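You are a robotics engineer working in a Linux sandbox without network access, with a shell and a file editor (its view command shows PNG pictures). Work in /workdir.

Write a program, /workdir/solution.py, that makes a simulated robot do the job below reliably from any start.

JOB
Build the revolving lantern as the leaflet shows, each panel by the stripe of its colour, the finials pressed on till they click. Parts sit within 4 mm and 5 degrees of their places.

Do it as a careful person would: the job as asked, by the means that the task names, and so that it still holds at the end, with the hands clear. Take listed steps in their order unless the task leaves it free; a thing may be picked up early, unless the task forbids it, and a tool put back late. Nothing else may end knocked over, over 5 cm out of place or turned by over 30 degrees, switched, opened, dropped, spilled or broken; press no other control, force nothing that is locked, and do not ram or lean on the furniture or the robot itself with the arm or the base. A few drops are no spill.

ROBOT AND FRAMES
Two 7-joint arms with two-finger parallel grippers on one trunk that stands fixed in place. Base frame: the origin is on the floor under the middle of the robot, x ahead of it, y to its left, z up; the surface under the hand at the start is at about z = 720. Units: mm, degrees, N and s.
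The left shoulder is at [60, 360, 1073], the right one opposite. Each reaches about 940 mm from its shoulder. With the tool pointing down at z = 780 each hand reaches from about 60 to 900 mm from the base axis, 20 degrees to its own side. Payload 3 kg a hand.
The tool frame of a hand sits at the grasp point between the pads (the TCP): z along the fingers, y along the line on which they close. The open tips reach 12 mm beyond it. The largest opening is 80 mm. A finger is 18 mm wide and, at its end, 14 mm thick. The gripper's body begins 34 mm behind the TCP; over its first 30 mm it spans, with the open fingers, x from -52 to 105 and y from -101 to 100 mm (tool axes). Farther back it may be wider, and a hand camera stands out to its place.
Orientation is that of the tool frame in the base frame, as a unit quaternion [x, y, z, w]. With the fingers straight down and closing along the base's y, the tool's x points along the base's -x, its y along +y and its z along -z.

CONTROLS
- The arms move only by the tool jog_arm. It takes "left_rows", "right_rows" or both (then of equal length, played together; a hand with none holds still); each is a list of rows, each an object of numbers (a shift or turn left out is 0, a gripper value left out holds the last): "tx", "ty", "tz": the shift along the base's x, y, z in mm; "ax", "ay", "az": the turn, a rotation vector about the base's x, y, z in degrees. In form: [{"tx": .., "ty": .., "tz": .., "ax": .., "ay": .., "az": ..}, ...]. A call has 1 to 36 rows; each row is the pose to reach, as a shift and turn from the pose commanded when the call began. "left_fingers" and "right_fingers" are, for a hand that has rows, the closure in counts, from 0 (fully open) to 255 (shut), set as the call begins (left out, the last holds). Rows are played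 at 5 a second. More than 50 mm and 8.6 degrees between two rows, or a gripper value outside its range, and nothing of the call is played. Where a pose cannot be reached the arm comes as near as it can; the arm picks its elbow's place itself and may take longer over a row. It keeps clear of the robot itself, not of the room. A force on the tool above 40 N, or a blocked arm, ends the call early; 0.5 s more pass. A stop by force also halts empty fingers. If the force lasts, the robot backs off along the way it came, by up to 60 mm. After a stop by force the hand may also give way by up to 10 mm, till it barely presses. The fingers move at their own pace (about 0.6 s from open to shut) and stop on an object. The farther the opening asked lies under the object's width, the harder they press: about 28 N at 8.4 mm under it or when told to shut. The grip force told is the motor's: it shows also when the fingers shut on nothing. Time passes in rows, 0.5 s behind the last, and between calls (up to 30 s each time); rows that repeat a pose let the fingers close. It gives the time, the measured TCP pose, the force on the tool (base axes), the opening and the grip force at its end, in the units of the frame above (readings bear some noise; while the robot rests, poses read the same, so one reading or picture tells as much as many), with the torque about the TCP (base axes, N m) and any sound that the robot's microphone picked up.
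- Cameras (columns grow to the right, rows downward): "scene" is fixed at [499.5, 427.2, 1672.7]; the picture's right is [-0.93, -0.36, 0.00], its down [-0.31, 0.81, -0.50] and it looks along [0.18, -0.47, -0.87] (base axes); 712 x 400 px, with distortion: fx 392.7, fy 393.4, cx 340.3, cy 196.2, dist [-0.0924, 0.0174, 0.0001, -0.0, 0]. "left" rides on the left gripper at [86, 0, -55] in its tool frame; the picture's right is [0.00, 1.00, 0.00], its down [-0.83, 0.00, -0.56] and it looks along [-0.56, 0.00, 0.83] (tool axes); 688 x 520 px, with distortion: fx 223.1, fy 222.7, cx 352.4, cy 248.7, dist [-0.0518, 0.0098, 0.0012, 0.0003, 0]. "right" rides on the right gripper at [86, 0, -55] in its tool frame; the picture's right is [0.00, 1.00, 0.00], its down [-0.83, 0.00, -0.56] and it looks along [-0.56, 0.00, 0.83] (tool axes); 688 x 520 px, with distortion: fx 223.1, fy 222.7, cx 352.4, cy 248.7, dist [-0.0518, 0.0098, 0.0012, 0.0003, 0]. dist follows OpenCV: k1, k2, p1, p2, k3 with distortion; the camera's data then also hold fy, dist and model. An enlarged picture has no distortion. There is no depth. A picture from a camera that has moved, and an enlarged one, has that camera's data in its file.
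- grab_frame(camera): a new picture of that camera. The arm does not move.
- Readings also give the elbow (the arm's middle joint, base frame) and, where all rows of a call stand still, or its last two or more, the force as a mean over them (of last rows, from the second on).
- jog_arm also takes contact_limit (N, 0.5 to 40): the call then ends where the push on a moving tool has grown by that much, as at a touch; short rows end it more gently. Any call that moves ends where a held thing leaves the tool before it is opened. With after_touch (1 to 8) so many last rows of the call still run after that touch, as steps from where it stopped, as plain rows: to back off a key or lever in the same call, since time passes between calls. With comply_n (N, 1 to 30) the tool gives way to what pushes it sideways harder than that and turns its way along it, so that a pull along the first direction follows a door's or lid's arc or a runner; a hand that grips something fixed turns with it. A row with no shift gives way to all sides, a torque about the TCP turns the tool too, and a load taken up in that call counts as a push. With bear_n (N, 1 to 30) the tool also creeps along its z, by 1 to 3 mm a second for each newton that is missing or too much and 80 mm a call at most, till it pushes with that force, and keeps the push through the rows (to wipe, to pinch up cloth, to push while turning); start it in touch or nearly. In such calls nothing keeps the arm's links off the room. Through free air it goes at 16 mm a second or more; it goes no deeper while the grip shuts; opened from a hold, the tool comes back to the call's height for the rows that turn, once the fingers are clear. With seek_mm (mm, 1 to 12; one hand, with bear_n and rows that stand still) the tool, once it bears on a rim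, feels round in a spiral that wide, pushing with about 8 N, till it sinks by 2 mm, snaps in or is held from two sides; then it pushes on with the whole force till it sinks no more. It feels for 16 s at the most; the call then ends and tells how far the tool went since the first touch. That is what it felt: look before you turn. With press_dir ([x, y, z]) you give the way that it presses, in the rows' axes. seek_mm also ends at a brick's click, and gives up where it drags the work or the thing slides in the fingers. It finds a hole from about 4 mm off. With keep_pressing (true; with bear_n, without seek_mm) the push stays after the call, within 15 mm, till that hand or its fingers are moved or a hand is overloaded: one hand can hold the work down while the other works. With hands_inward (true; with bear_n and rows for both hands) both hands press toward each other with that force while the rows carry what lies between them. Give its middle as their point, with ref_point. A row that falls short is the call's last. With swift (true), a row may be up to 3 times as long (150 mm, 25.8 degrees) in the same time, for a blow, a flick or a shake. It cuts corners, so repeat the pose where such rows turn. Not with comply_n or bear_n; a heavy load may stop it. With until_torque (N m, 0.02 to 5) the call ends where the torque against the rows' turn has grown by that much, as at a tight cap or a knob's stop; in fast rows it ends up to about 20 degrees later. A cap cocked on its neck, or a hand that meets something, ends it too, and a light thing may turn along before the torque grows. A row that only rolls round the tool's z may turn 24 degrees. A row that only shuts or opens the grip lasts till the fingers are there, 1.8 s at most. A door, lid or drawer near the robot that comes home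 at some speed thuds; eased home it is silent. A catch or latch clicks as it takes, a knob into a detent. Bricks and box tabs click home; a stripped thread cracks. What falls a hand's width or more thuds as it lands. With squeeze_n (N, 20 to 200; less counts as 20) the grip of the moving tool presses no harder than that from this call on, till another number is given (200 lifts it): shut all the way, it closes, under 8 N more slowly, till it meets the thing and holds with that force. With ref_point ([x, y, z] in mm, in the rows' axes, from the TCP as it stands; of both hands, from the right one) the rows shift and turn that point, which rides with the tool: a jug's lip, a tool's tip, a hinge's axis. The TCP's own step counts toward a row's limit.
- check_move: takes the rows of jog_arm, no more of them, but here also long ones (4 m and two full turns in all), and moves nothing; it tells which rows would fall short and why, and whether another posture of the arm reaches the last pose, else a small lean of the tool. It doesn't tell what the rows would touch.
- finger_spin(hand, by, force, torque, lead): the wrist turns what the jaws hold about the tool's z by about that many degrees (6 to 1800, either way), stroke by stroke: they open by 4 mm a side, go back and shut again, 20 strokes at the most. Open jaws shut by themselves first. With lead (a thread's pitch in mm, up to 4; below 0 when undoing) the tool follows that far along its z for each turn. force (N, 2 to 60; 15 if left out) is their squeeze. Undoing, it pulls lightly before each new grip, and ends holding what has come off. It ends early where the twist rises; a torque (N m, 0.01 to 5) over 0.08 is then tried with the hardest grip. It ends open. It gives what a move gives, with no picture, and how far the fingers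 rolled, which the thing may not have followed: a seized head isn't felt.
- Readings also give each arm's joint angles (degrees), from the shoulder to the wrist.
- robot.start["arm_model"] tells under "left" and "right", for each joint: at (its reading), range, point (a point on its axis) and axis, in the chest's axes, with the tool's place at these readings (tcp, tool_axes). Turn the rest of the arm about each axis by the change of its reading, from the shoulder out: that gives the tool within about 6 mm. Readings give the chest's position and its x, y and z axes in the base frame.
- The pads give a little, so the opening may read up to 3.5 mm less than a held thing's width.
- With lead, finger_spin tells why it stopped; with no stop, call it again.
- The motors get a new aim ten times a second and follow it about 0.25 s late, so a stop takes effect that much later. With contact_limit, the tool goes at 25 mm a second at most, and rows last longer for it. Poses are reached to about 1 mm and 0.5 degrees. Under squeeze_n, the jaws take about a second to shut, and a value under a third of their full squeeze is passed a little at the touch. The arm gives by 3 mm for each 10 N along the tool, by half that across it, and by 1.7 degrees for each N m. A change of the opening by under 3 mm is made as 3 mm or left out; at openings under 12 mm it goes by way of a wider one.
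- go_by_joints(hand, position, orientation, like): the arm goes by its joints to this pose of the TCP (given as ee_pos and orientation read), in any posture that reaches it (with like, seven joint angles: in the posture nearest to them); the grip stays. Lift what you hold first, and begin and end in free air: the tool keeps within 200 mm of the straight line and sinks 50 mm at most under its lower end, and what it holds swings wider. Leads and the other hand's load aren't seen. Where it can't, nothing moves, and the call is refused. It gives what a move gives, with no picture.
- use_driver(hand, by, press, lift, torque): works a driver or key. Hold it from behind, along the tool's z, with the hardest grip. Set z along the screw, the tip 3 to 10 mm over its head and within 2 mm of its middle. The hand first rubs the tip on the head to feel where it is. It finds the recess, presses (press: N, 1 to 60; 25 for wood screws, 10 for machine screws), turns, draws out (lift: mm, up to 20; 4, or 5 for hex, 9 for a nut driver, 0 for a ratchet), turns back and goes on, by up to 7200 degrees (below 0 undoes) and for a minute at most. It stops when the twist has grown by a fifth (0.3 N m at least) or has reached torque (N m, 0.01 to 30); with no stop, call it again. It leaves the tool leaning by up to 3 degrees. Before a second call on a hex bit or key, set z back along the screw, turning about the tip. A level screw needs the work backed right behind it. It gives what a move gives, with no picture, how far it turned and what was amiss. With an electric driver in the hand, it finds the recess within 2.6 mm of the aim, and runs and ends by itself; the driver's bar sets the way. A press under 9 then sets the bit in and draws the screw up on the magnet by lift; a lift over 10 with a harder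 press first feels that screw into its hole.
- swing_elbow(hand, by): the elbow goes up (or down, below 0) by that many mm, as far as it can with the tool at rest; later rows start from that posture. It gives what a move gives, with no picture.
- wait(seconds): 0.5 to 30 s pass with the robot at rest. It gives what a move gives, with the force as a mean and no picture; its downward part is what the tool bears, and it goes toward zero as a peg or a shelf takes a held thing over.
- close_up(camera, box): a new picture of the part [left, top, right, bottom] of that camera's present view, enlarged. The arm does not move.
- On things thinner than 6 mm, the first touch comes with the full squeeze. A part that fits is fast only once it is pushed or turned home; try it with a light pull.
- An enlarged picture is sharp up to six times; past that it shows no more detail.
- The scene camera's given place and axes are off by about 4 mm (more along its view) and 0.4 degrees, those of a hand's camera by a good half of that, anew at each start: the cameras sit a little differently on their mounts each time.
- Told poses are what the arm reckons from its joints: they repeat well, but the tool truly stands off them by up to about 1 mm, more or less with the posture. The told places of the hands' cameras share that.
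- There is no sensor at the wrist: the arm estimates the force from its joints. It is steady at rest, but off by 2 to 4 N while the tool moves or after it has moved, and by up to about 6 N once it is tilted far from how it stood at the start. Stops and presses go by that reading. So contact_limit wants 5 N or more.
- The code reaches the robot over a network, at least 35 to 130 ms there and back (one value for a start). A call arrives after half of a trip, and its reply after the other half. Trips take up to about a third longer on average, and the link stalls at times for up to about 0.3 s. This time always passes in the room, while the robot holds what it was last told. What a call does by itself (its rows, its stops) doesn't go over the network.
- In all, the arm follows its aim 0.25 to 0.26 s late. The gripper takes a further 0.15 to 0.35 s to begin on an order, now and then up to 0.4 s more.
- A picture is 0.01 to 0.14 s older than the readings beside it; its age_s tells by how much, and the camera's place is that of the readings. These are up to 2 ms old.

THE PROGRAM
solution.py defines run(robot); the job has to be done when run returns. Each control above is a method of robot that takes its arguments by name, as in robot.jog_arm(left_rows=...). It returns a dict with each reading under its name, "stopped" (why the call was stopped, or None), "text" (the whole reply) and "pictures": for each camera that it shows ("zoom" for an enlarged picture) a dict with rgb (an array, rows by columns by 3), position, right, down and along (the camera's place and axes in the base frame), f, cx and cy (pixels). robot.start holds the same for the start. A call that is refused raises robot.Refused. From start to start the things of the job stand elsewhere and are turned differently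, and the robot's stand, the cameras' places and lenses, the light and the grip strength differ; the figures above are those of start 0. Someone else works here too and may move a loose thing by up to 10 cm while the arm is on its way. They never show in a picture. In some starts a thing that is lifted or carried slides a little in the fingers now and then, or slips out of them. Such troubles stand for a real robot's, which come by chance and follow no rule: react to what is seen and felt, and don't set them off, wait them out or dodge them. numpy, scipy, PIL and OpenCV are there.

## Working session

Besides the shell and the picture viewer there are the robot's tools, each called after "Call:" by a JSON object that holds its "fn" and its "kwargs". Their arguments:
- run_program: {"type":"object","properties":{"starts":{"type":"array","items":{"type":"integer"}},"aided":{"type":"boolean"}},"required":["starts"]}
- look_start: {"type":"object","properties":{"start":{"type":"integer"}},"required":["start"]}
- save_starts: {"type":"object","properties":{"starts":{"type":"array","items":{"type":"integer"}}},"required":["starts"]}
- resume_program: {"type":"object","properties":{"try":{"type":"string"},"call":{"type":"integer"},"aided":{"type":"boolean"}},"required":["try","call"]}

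Start 0 reads:
time_s: 0.0
left_ee_pos: [512.1, 151.9, 1063.1]
left_orientation: [0.0, 1.0, 0.0, 0.0]
left_ft_force: [0.0, 0.0, 0.0]
left_ft_torque: [0.0, 0.0, 0.0]
left_gripper_width: 80.0
left_gripper_force: 0.0
left_joint angles: [19.2, -8.0, 5.3, 129.0, 0.9, 58.9, 24.1]
left_elbow: [92.9, 340.0, 1396.8]
right_ee_pos: [579.2, -315.6, 995.1]
right_orientation: [0.0, 1.0, 0.0, 0.0]
right_ft_force: [0.0, 0.0, 0.0]
right_ft_torque: [0.0, 0.0, 0.0]
right_gripper_width: 80.0
right_gripper_force: 0.1
right_joint angles: [5.4, 0.8, -0.5, 129.5, 0.0, 49.7, 4.9]
right_elbow: [146.9, -353.0, 1388.1]
chest position: [-0.1, -0.0, 1073.1]
chest axes: [[1.0, 0.0, 0.0], [0.0, 1.0, 0.0], [0.0, 0.0, 1.0]]
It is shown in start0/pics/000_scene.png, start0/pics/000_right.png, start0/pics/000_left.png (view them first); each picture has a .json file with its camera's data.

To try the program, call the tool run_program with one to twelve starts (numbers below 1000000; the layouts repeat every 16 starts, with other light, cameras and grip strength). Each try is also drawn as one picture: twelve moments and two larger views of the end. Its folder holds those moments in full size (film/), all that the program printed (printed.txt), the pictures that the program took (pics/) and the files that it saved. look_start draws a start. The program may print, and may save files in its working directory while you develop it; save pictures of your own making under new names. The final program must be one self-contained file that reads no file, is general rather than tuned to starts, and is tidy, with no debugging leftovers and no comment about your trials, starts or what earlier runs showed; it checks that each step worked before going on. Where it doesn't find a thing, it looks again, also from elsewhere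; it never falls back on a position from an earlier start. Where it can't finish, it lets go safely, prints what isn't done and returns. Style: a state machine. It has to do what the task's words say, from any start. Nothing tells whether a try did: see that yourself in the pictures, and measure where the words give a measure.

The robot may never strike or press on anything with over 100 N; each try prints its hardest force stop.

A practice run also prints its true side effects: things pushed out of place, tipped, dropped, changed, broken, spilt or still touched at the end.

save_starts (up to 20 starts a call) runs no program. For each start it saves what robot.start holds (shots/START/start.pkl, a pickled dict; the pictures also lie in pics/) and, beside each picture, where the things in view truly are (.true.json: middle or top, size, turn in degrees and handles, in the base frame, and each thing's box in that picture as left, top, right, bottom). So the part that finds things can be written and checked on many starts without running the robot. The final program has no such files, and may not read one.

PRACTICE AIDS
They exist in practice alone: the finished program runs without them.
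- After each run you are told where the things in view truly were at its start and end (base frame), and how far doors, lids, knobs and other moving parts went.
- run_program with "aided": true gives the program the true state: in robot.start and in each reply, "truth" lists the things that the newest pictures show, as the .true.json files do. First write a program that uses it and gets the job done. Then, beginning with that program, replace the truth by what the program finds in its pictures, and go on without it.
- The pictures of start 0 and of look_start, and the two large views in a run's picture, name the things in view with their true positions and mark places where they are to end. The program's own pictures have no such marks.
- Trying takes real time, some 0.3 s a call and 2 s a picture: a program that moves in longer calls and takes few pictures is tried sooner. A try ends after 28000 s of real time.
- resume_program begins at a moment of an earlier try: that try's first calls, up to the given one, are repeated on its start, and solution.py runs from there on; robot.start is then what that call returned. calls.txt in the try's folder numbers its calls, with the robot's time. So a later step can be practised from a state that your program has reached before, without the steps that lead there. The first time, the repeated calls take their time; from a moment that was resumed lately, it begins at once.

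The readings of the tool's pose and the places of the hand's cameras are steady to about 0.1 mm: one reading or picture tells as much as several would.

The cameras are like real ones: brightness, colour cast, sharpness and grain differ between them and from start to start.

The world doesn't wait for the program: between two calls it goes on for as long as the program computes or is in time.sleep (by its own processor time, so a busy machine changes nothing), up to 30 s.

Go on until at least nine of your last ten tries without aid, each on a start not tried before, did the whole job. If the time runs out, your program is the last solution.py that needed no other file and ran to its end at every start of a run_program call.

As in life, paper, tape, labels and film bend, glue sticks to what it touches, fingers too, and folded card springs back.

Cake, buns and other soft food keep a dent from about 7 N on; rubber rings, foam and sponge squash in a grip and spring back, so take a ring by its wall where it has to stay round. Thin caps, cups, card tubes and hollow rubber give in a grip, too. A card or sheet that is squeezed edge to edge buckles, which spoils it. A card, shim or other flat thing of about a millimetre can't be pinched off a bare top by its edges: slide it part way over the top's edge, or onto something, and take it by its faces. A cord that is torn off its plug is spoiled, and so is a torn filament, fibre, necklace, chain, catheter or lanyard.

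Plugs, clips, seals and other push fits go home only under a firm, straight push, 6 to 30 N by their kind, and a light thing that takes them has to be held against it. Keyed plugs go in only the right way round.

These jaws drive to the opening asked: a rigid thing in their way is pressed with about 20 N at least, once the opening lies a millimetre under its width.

```bash
cd /workdir; ls -laR . | head -50; cat start0/pics/*.json | head -150; nproc; free -g; python3 -V; pip list 2>/dev/null
```

```text
.:
total 16
drwxr-xr-x  4 agent agent 4096 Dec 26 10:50 .
drwxr-xr-x 22 root  root  4096 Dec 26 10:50 ..
drwxr-xr-x  2 agent agent 4096 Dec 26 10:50 pics
drwxr-xr-x  3 agent agent 4096 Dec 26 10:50 start0

./pics:
total 8
drwxr-xr-x 2 agent agent 4096 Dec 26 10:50 .
drwxr-xr-x 4 agent agent 4096 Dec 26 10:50 ..

./start0:
total 12
drwxr-xr-x 3 agent agent 4096 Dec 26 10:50 .
drwxr-xr-x 4 agent agent 4096 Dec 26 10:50 ..
drwxr-xr-x 2 agent agent 4096 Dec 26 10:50 pics

./start0/pics:
total 1568
drwxr-xr-x 2 agent agent   4096 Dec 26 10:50 .
drwxr-xr-x 3 agent agent   4096 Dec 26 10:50 ..
-rw-r--r-- 1 agent agent    271 Jan  1  1970 000_left.json
-rw-r--r-- 1 agent agent 540293 Jan  1  1970 000_left.png
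-rw-r--r-- 1 agent agent    270 Jan  1  1970 000_right.json
-rw-r--r-- 1 agent agent 539414 Jan  1  1970 000_right.png
-rw-r--r-- 1 agent agent    272 Jan  1  1970 000_scene.json
-rw-r--r-- 1 agent agent 501468 Jan  1  1970 000_scene.png
{"position": [426.6, 152.7, 1117.0], "right": [-0.0001, 1.0, -0.0002], "down": [0.827, 0.0001, 0.5622], "along": [0.5622, -0.0001, -0.827], "f": 223.1, "cx": 352.4, "cy": 248.7, "fy": 222.7, "dist": [-0.0518, 0.0098, 0.0012, 0.0003, 0], "model": "radial", "age_s": 0.018}{"position": [493.6, -314.6, 1049.4], "right": [0.0003, 1.0, 0.0], "down": [0.8274, -0.0003, 0.5616], "along": [0.5616, -0.0002, -0.8274], "f": 223.1, "cx": 352.4, "cy": 248.7, "fy": 222.7, "dist": [-0.0518, 0.0098, 0.0012, 0.0003, 0], "model": "radial", "age_s": 0.021}{"position": [499.5, 427.2, 1672.7], "right": [-0.9343, -0.3565, 0.0], "down": [-0.3085, 0.8086, -0.5009], "along": [0.1786, -0.468, -0.8655], "f": 392.7, "cx": 340.3, "cy": 196.2, "fy": 393.4, "dist": [-0.0924, 0.0174, 0.0001, -0.0, 0], "model": "radial", "age_s": 0.032}2
               total        used        free      shared  buff/cache   available
Mem:               3           0           3           0           0           3
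Swap:              0           0           0
Python 3.13.15
```

View /workdir/start0/pics/000_scene.png

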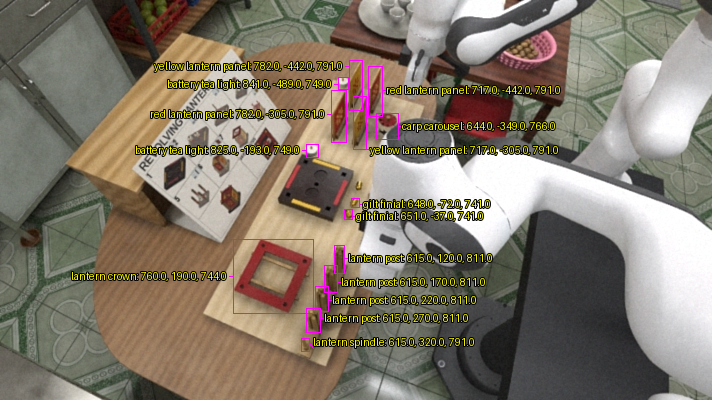

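View /workdir/start0/pics/000_right.png

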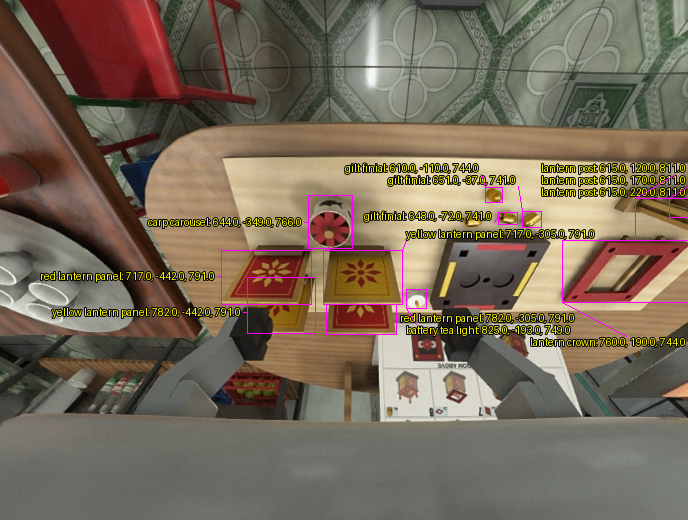

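View /workdir/start0/pics/000_left.png

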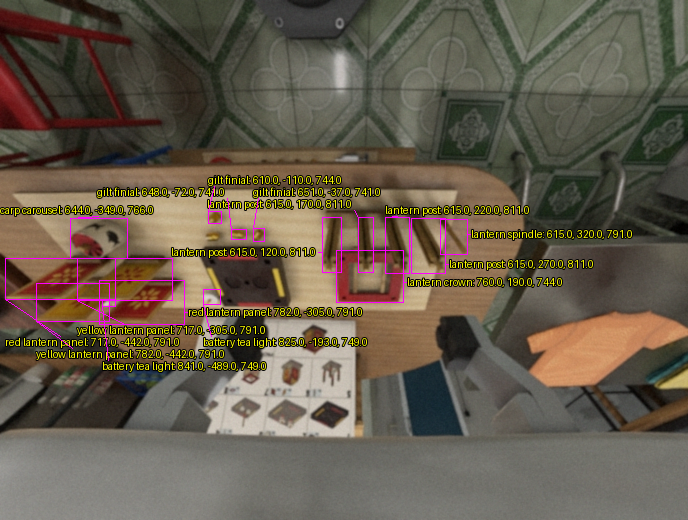

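Call:
{"fn": "save_starts", "kwargs": {"starts": [0,1,2,3,4,5,6,7,8,9,10,11,12,13,14,15]}}

```text
shots/0: start.pkl, pics/000_scene.true.json, pics/000_right.true.json, pics/000_left.true.json
shots/1: start.pkl, pics/000_scene.true.json, pics/000_right.true.json, pics/000_left.true.json
shots/2: start.pkl, pics/000_scene.true.json, pics/000_right.true.json, pics/000_left.true.json
shots/3: start.pkl, pics/000_scene.true.json, pics/000_right.true.json, pics/000_left.true.json
shots/4: start.pkl, pics/000_scene.true.json, pics/000_right.true.json, pics/000_left.true.json
shots/5: start.pkl, pics/000_scene.true.json, pics/000_right.true.json, pics/000_left.true.json
shots/6: start.pkl, pics/000_scene.true.json, pics/000_right.true.json, pics/000_left.true.json
shots/7: start.pkl, pics/000_scene.true.json, pics/000_right.true.json, pics/000_left.true.json
shots/8: start.pkl, pics/000_scene.true.json, pics/000_right.true.json, pics/000_left.true.json
shots/9: start.pkl, pics/000_scene.true.json, pics/000_right.true.json, pics/000_left.true.json
shots/10: start.pkl, pics/000_scene.true.json, pics/000_right.true.json, pics/000_left.true.json
shots/11: start.pkl, pics/000_scene.true.json, pics/000_right.true.json, pics/000_left.true.json
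shots/12: start.pkl, pics/000_scene.true.json, pics/000_right.true.json, pics/000_left.true.json
shots/13: start.pkl, pics/000_scene.true.json, pics/000_right.true.json, pics/000_left.true.json
shots/14: start.pkl, pics/000_scene.true.json, pics/000_right.true.json, pics/000_left.true.json
shots/15: start.pkl, pics/000_scene.true.json, pics/000_right.true.json, pics/000_left.true.json
```

```bash
cd /workdir; cat > solution.py <<'E'
import pickle
def run(robot):
    s=robot.start
    print({k:v for k,v in s.items() if k!='pictures'})
    r=robot.close_up(camera='scene',box=[120,60,310,250])
    print(r['text'])
    print({k:v for k,v in r['pictures']['zoom'].items() if k!='rgb'}, r['pictures']['zoom']['rgb'].shape)
    r=robot.close_up(camera='scene',box=[130,120,230,220])
    r=robot.close_up(camera='scene',box=[190,70,290,170])
    r=robot.close_up(camera='scene',box=[170,145,270,245])
    r=robot.close_up(camera='left',box=[200,315,365,440])
    r=robot.close_up(camera='left',box=[190,190,310,320])
    r=robot.close_up(camera='scene',box=[270,140,380,230])
    r=robot.close_up(camera='scene',box=[220,230,360,360])
    r=robot.close_up(camera='scene',box=[310,50,420,160])
    print(dir(robot))
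E
```

```text
(no output)
```

Call:
{"fn": "run_program", "kwargs": {"starts": [0], "aided": true}}

```text
start 0: the program ran to its end; ended at 2 s after 9 calls; force stops 0; side effects: none; picture: runs/002_start0/film.png
truly, at the start (base frame, mm): lantern post middle [615.0, 270.0, 811.0], turned -90.0 degrees; red lantern panel middle [782.0, -305.0, 791.0], turned -90.0 degrees; lantern post middle [615.0, 220.0, 811.0], turned -90.0 degrees; yellow lantern panel middle [717.0, -305.0, 791.0], turned -90.0 degrees; lantern post middle [615.0, 170.0, 811.0], turned -90.0 degrees; red lantern panel middle [717.0, -442.0, 791.0], turned -90.0 degrees; lantern post middle [615.0, 120.0, 811.0], turned -90.0 degrees; yellow lantern panel middle [782.0, -442.0, 791.0], turned -90.0 degrees; battery tea light middle [841.0, -489.0, 749.0], turned 145.0 degrees; battery tea light middle [825.0, -193.0, 749.0], turned 1.0 degrees; lantern spindle middle [615.0, 320.0, 791.0], turned -90.0 degrees; carp carousel middle [644.0, -349.0, 766.0], turned -46.0 degrees; lantern crown middle [760.0, 190.0, 744.0], turned -90.0 degrees; gilt finial middle [651.0, -37.0, 741.0], turned -137.0 degrees; gilt finial middle [648.0, -72.0, 741.0], turned 176.0 degrees; gilt finial middle [610.0, -110.0, 744.0], turned -90.0 degrees
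truly, at the end (base frame, mm): lantern post middle [615.0, 270.0, 811.0], turned -90.0 degrees; red lantern panel middle [782.0, -305.0, 791.0], turned -90.0 degrees; lantern post middle [615.0, 220.0, 811.0], turned -90.0 degrees; yellow lantern panel middle [717.0, -305.0, 791.0], turned -90.0 degrees; lantern post middle [615.0, 170.0, 811.0], turned -90.0 degrees; red lantern panel middle [717.0, -442.0, 791.0], turned -90.0 degrees; lantern post middle [615.0, 120.0, 811.0], turned -90.0 degrees; yellow lantern panel middle [782.0, -442.0, 791.0], turned -90.0 degrees; battery tea light middle [841.0, -489.0, 749.0], turned 145.0 degrees; battery tea light middle [825.0, -193.0, 749.0], turned 1.0 degrees; lantern spindle middle [615.0, 320.0, 791.0], turned -90.0 degrees; carp carousel middle [644.0, -349.0, 766.0], turned -46.0 degrees; lantern crown middle [760.0, 190.0, 744.0], turned -90.0 degrees; gilt finial middle [651.0, -37.0, 741.0], turned -137.0 degrees; gilt finial middle [648.0, -72.0, 741.0], turned 176.0 degrees; gilt finial middle [610.0, -110.0, 744.0], turned -90.0 degrees
, 753.0]}, {'name': 'gilt finial', 'centre': [648.0, -72.0, 741.0], 'size': [18.0, 18.0, 25.0], 'yaw': 176.0, 'tilt': 87, 'foot_top_z': [728.0, 753.0]}, {'name': 'gilt finial', 'centre': [610.0, -110.0, 744.0], 'size': [18.0, 18.0, 25.0], 'yaw': -90.0, 'tilt': 0, 'foot_top_z': [732.0, 757.0]}], 'arm_model': {'left': {'at': [19.23, -7.99, 5.31, 129.01, 0.86, 58.93, 24.05], 'range': [[-164.0, 164.0], [-99.0, 99.0], [-164.0, 164.0], [6.0, 174.0], [-164.0, 164.0], [-33.0, 179.0], [-209.0, 119.0]], 'point': [[60.0, 360.0, 0.0], [60.0, 360.0, 0.0], [18.5, 374.5, 312.9], [92.8, 340.5, 324.4], [431.6, 188.0, 197.0], [431.6, 188.0, 197.0], [512.0, 152.1, 90.0]], 'axis': [[0.0, 0.0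, -1.0], [0.3293, 0.9442, 0.0], [0.1313, -0.0458, -0.9903], [0.4144, 0.91, 0.0129], [-0.7825, 0.349, 0.5157], [0.4073, 0.9133, 0.0], [-0.0005, 0.0002, 1.0]], 'slides': [False, False, False, False, False, False, False], 'tcp': [512.1, 152.1, -10.0], 'tool_axes': [[-1.0, -0.0003, -0.0005], [-0.0003, 1.0, -0.0002], [0.0005, -0.0002, -1.0]]}, 'right': {'at': [5.37, 0.8, -0.5, 129.52, -0.01, 49.69, 4.87], 'range': [[-164.0, 164.0], [-99.0, 99.0], [-164.0, 164.0], [6.0, 174.0], [-164.0, 164.0], [-33.0, 179.0], [-209.0, 119.0]], 'point': [[60.0, -360.0, 0.0], [60.0, -360.0, 0.0], [64.4, -359.6, 316.0], [146.6, -352.6, 314.8], [491.5, -323.2, 129.2], [491.5, -323.2, 129.2], [579.1, -315.7, 22.2]], 'axis': [[0.0, 0.0, 1.0], [-0.0937, 0.9956, 0.0], [0.0139, 0.0013, 0.9999], [-0.085, 0.9964, -0.0001], [0.7596, 0.0648, -0.6471], [-0.0851, 0.9964, -0.0002], [-0.0003, -0.0002, -1.0]], 'slides': [False, False, False, False, False, False, False], 'tcp': [579.1, -315.7, -77.8], 'tool_axes': [[-1.0, -0.0002, 0.0003], [-0.0002, 1.0, -0.0002], [-0.0003, -0.0002, -1.0]]}}}
2.02 times; it has an f, cx and cy of its own
{'position': array([ 499.5,  427.2, 1672.7]), 'right': array([-0.9343, -0.3565,  0.    ]), 'down': array([-0.3085,  0.8086, -0.5009]), 'along': array([ 0.1786, -0.468 , -0.8655]), 'f': 792.7, 'cx': 618.2, 'cy': 285.8, 'age_s': 0.032} (398, 712, 3)
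['Refused', '__class__', '__delattr__', '__dict__', '__dir__', '__doc__', '__eq__', '__firstlineno__', '__format__', '__ge__', '__getattr__', '__getattribute__', '__getstate__', '__gt__', '__hash__', '__init__', '__init_subclass__', '__le__', '__lt__', '__module__', '__ne__', '__new__', '__reduce__', '__reduce_ex__', '__repr__', '__setattr__', '__sizeof__', '__static_attributes__', '__str__', '__subclasshook__', '__weakref__', '_answer', '_n', 'start']
```

```bash
cd /workdir; ls -R runs | head -50; cat runs/002_start0/printed.txt | head -c 7000; echo; cat shots/0/pics/000_scene.true.json
```

```text
runs:
002_start0

runs/002_start0:
calls.txt
film
film.png
pics
printed.txt
solution.py

runs/002_start0/film:
00_0s.png
01_0s.png
02_0s.png
03_0s.png
04_0s.png
05_0s.png
06_2s.png
07_2s.png
08_2s.png
09_2s.png
10_2s.png
11_2s.png

runs/002_start0/pics:
000_left.json
000_left.png
000_right.json
000_right.png
000_scene.json
000_scene.png
001_zoom.json
001_zoom.png
002_zoom.json
002_zoom.png
003_zoom.json
003_zoom.png
004_zoom.json
004_zoom.png
005_zoom.json
005_zoom.png
006_zoom.json
006_zoom.png
007_zoom.json
007_zoom.png
008_zoom.json
008_zoom.png
009_zoom.json
009_zoom.png
{'stopped': None, 'text': 'time_s: 0.0\nleft_ee_pos: [512.1, 151.9, 1063.1]\nleft_orientation: [0.0, 1.0, 0.0, 0.0]\nleft_ft_force: [0.0, 0.0, 0.0]\nleft_ft_torque: [0.0, 0.0, 0.0]\nleft_gripper_width: 80.0\nleft_gripper_force: 0.0\nleft_joint angles: [19.2, -8.0, 5.3, 129.0, 0.9, 58.9, 24.1]\nleft_elbow: [92.9, 340.0, 1396.8]\nright_ee_pos: [579.2, -315.6, 995.1]\nright_orientation: [0.0, 1.0, 0.0, 0.0]\nright_ft_force: [0.0, 0.0, 0.0]\nright_ft_torque: [0.0, 0.0, 0.0]\nright_gripper_width: 80.0\nright_gripper_force: 0.1\nright_joint angles: [5.4, 0.8, -0.5, 129.5, 0.0, 49.7, 4.9]\nright_elbow: [146.9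, -353.0, 1388.1]\nchest position: [-0.1, -0.0, 1073.1]\nchest axes: [[1.0, 0.0, 0.0], [0.0, 1.0, 0.0], [0.0, 0.0, 1.0]]', 'time_s': 0.0, 'left_ee_pos': [512.1, 151.9, 1063.1], 'left_orientation': [0.0, 1.0, 0.0, 0.0], 'left_ft_force': [0.0, 0.0, 0.0], 'left_ft_torque': [0.0, 0.0, 0.0], 'left_gripper_width': 80.0, 'left_gripper_force': 0.0, 'left_joint angles': [19.2, -8.0, 5.3, 129.0, 0.9, 58.9, 24.1], 'left_elbow': [92.9, 340.0, 1396.8], 'right_ee_pos': [579.2, -315.6, 995.1], 'right_orientation': [0.0, 1.0, 0.0, 0.0], 'right_ft_force': [0.0, 0.0, 0.0], 'right_ft_torque': [0.0, 0.0, 0.0], 'right_gripper_width': 80.0, 'right_gripper_force': 0.1, 'right_joint angles': [5.4, 0.8, -0.5, 129.5, 0.0, 49.7, 4.9], 'right_elbow': [146.9, -353.0, 1388.1], 'chest position': [-0.1, -0.0, 1073.1], 'chest axes': [[1.0, 0.0, 0.0], [0.0, 1.0, 0.0], [0.0, 0.0, 1.0]], 'truth': [{'name': 'lantern post', 'centre': [615.0, 270.0, 811.0], 'size': [19.0, 19.0, 158.0], 'yaw': -90.0, 'tilt': 0, 'foot_top_z': [732.0, 890.0]}, {'name': 'red lantern panel', 'centre': [782.0, -305.0, 791.0], 'size': [104.0, 3.0, 118.0], 'yaw': -90.0, 'tilt': 2, 'foot_top_z': [732.0, 850.0]}, {'name': 'lantern post', 'centre': [615.0, 220.0, 811.0], 'size': [19.0, 19.0, 158.0], 'yaw': -90.0, 'tilt': 0, 'foot_top_z': [732.0, 890.0]}, {'name': 'yellow lantern panel', 'centre': [717.0, -305.0, 791.0], 'size': [104.0, 3.0, 118.0], 'yaw': -90.0, 'tilt': 2, 'foot_top_z': [732.0, 850.0]}, {'name': 'lantern post', 'centre': [615.0, 170.0, 811.0], 'size': [19.0, 19.0, 158.0], 'yaw': -90.0, 'tilt': 0, 'foot_top_z': [732.0, 890.0]}, {'name': 'red lantern panel', 'centre': [717.0, -442.0, 791.0], 'size': [104.0, 3.0, 118.0], 'yaw': -90.0, 'tilt': 2, 'foot_top_z': [732.0, 850.0]}, {'name': 'lantern post', 'centre': [615.0, 120.0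, 811.0], 'size': [19.0, 19.0, 158.0], 'yaw': -90.0, 'tilt': 0, 'foot_top_z': [732.0, 890.0]}, {'name': 'yellow lantern panel', 'centre': [782.0, -442.0, 791.0], 'size': [104.0, 3.0, 118.0], 'yaw': -90.0, 'tilt': 2, 'foot_top_z': [732.0, 850.0]}, {'name': 'battery tea light', 'centre': [841.0, -489.0, 749.0], 'size': [35.0, 35.0, 34.0], 'yaw': 145.0, 'tilt': 0, 'foot_top_z': [732.0, 766.0]}, {'name': 'battery tea light', 'centre': [825.0, -193.0, 749.0], 'size': [35.0, 35.0, 34.0], 'yaw': 1.0, 'tilt': 0, 'foot_top_z': [732.0, 766.0]}, {'name': 'lantern spindle', 'centre': [615.0, 320.0, 791.0], 'size': [12.0, 12.0, 118.0], 'yaw': -90.0, 'tilt': 0, 'foot_top_z': [732.0, 850.0]}, {'name': 'carp carousel', 'centre': [644.0, -349.0, 766.0], 'size': [57.0, 57.0, 68.0], 'yaw': -46.0, 'tilt': 0, 'foot_top_z': [732.0, 800.0]}, {'name': 'lantern crown', 'centre': [760.0, 190.0, 744.0], 'size': [146.0, 146.0, 8.0], 'yaw': -90.0, 'tilt': 0, 'foot_top_z': [740.0, 748.0]}, {'name': 'gilt finial', 'centre': [651.0, -37.0, 741.0], 'size': [18.0, 18.0, 25.0], 'yaw': -137.0, 'tilt': 87, 'foot_top_z': [728.0, 753.0]}, {'name': 'gilt finial', 'centre': [648.0, -72.0, 741.0], 'size': [18.0, 18.0, 25.0], 'yaw': 176.0, 'tilt': 87, 'foot_top_z': [728.0, 753.0]}, {'name': 'gilt finial', 'centre': [610.0, -110.0, 744.0], 'size': [18.0, 18.0, 25.0], 'yaw': -90.0, 'tilt': 0, 'foot_top_z': [732.0, 757.0]}], 'arm_model': {'left': {'at': [19.23, -7.99, 5.31, 129.01, 0.86, 58.93, 24.05], 'range': [[-164.0, 164.0], [-99.0, 99.0], [-164.0, 164.0], [6.0, 174.0], [-164.0, 164.0], [-33.0, 179.0], [-209.0, 119.0]], 'point': [[60.0, 360.0, 0.0], [60.0, 360.0, 0.0], [18.5, 374.5, 312.9], [92.8, 340.5, 324.4], [431.6, 188.0, 197.0], [431.6, 188.0, 197.0], [512.0, 152.1, 90.0]], 'axis': [[0.0, 0.0, -1.0], [0.3293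, 0.9442, 0.0], [0.1313, -0.0458, -0.9903], [0.4144, 0.91, 0.0129], [-0.7825, 0.349, 0.5157], [0.4073, 0.9133, 0.0], [-0.0005, 0.0002, 1.0]], 'slides': [False, False, False, False, False, False, False], 'tcp': [512.1, 152.1, -10.0], 'tool_axes': [[-1.0, -0.0003, -0.0005], [-0.0003, 1.0, -0.0002], [0.0005, -0.0002, -1.0]]}, 'right': {'at': [5.37, 0.8, -0.5, 129.52, -0.01, 49.69, 4.87], 'range': [[-164.0, 164.0], [-99.0, 99.0], [-164.0, 164.0], [6.0, 174.0], [-164.0, 164.0], [-33.0, 179.0], [-209.0, 119.0]], 'point': [[60.0, -360.0, 0.0], [60.0, -360.0, 0.0], [64.4, -359.6, 316.0], [146.6, -352.6, 314.8], [491.5, -323.2, 129.2], [491.5, -323.2, 129.2], [579.1, -315.7, 22.2]], 'axis': [[0.0, 0.0, 1.0], [-0.0937, 0.9956, 0.0], [0.0139, 0.0013, 0.9999], [-0.085, 0.9964, -0.0001], [0.7596, 0.0648, -0.6471], [-0.0851, 0.9964, -0.0002], [-0.0003, -0.0002, -1.0]], 'slides': [False, False, False, False, False, False, False], 'tcp': [579.1, -315.7, -77.8], 'tool_axes': [[-1.0, -0.0002, 0.0003], [-0.0002, 1.0, -0.0002], [-0.0003, -0.0002, -1.0]]}}}
2.02 times; it has an f, cx and cy of its own
{'position': array([ 499.5,  427.2, 1672.7]), 'right': array([-0.9343, -0.3565,  0.    ]), 'down': array([-0.3085,  0.8086, -0.5009]), 'along': array([ 0.1786, -0.468 , -0.8655]), 'f': 792.7, 'cx': 618.2, 'cy': 285.8, 'age_s': 0.032} (398, 712, 3)
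['Refused', '__class__', '__delattr__', '__dict__', '__dir__', '__doc__', '__eq__', '__firstlineno__', '__format__', '__ge__', '__getattr__', '__getattribute__', '__getstate__', '__gt__', '__hash__', '__init__', '__init_subclass__', '__le__', '__lt__', '__module__', '__ne__', '__new__', '__reduce__', '__reduce_ex__', '__repr__', '__setattr__', '__sizeof__', '__static_attributes__', '__str__', '__subclasshook__', '__weakref__', '_answer', '_n', 'start']

{"time_s": 0.0, "things": [{"name": "lantern post", "centre": [615.0, 270.0, 811.0], "size": [19.0, 19.0, 158.0], "yaw": -90.0, "tilt": 0, "foot_top_z": [732.0, 890.0], "box": [306, 308, 320, 332]}, {"name": "red lantern panel", "centre": [782.0, -305.0, 791.0], "size": [104.0, 3.0, 118.0], "yaw": -90.0, "tilt": 2, "foot_top_z": [732.0, 850.0], "box": [331, 90, 346, 142]}, {"name": "lantern post", "centre": [615.0, 220.0, 811.0], "size": [19.0, 19.0, 158.0], "yaw": -90.0, "tilt": 0, "foot_top_z": [732.0, 890.0], "box": [315, 286, 328, 311]}, {"name": "yellow lantern panel", "centre": [717.0, -305.0, 791.0], "size": [104.0, 3.0, 118.0], "yaw": -90.0, "tilt": 2, "foot_top_z": [732.0, 850.0], "box": [353, 96, 366, 149]}, {"name": "lantern post", "centre": [615.0, 170.0, 811.0], "size": [19.0, 19.0, 158.0], "yaw": -90.0, "tilt": 0, "foot_top_z": [732.0, 890.0], "box": [324, 265, 337, 292]}, {"name": "red lantern panel", "centre": [717.0, -442.0, 791.0], "size": [104.0, 3.0, 118.0], "yaw": -90.0, "tilt": 2, "foot_top_z": [732.0, 850.0], "box": [368, 66, 382, 116]}, {"name": "lantern post", "centre": [615.0, 120.0, 811.0], "size": [19.0, 19.0, 158.0], "yaw": -90.0, "tilt": 0, "foot_top_z": [732.0, 890.0], "box": [334, 245, 344, 273]}, {"name": "yellow lantern panel", "centre": [782.0, -442.0, 791.0], "size": [104.0, 3.0, 118.0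], "yaw": -90.0, "tilt": 2, "foot_top_z": [732.0, 850.0], "box": [349, 60, 362, 110]}, {"name": "battery tea light", "centre": [841.0, -489.0, 749.0], "size": [35.0, 35.0, 34.0], "yaw": 145.0, "tilt": 0, "foot_top_z": [732.0, 766.0], "box": [338, 77, 348, 89]}, {"name": "battery tea light", "centre": [825.0, -193.0, 749.0], "size": [35.0, 35.0, 34.0], "yaw": 1.0, "tilt": 0, "foot_top_z": [732.0, 766.0], "box": [306, 144, 318, 157]}, {"name": "lantern spindle", "centre": [615.0, 320.0, 791.0], "size": [12.0, 12.0, 118.0], "yaw": -90.0, "tilt": 0, "foot_top_z": [732.0, 850.0], "box": [301, 338, 309, 351]}, {"name": "carp carousel", "centre": [644.0, -349.0, 766.0], "size": [57.0, 57.0, 68.0], "yaw": -46.0, "tilt": 0, "foot_top_z": [732.0, 800.0], "box": [376, 113, 398, 139]}, {"name": "lantern crown", "centre": [760.0, 190.0, 744.0], "size": [146.0, 146.0, 8.0], "yaw": -90.0, "tilt": 0, "foot_top_z": [740.0, 748.0], "box": [233, 239, 313, 313]}, {"name": "gilt finial", "centre": [651.0, -37.0, 741.0], "size": [18.0, 18.0, 25.0], "yaw": -137.0, "tilt": 87, "foot_top_z": [728.0, 753.0], "box": [344, 209, 352, 219]}, {"name": "gilt finial", "centre": [648.0, -72.0, 741.0], "size": [18.0, 18.0, 25.0], "yaw": 176.0, "tilt": 87, "foot_top_z": [728.0, 753.0], "box": [351, 198, 359, 207]}, {"name": "gilt finial", "centre": [610.0, -110.0, 744.0], "size": [18.0, 18.0, 25.0], "yaw": -90.0, "tilt": 0, "foot_top_z": [732.0, 757.0]}]}
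```

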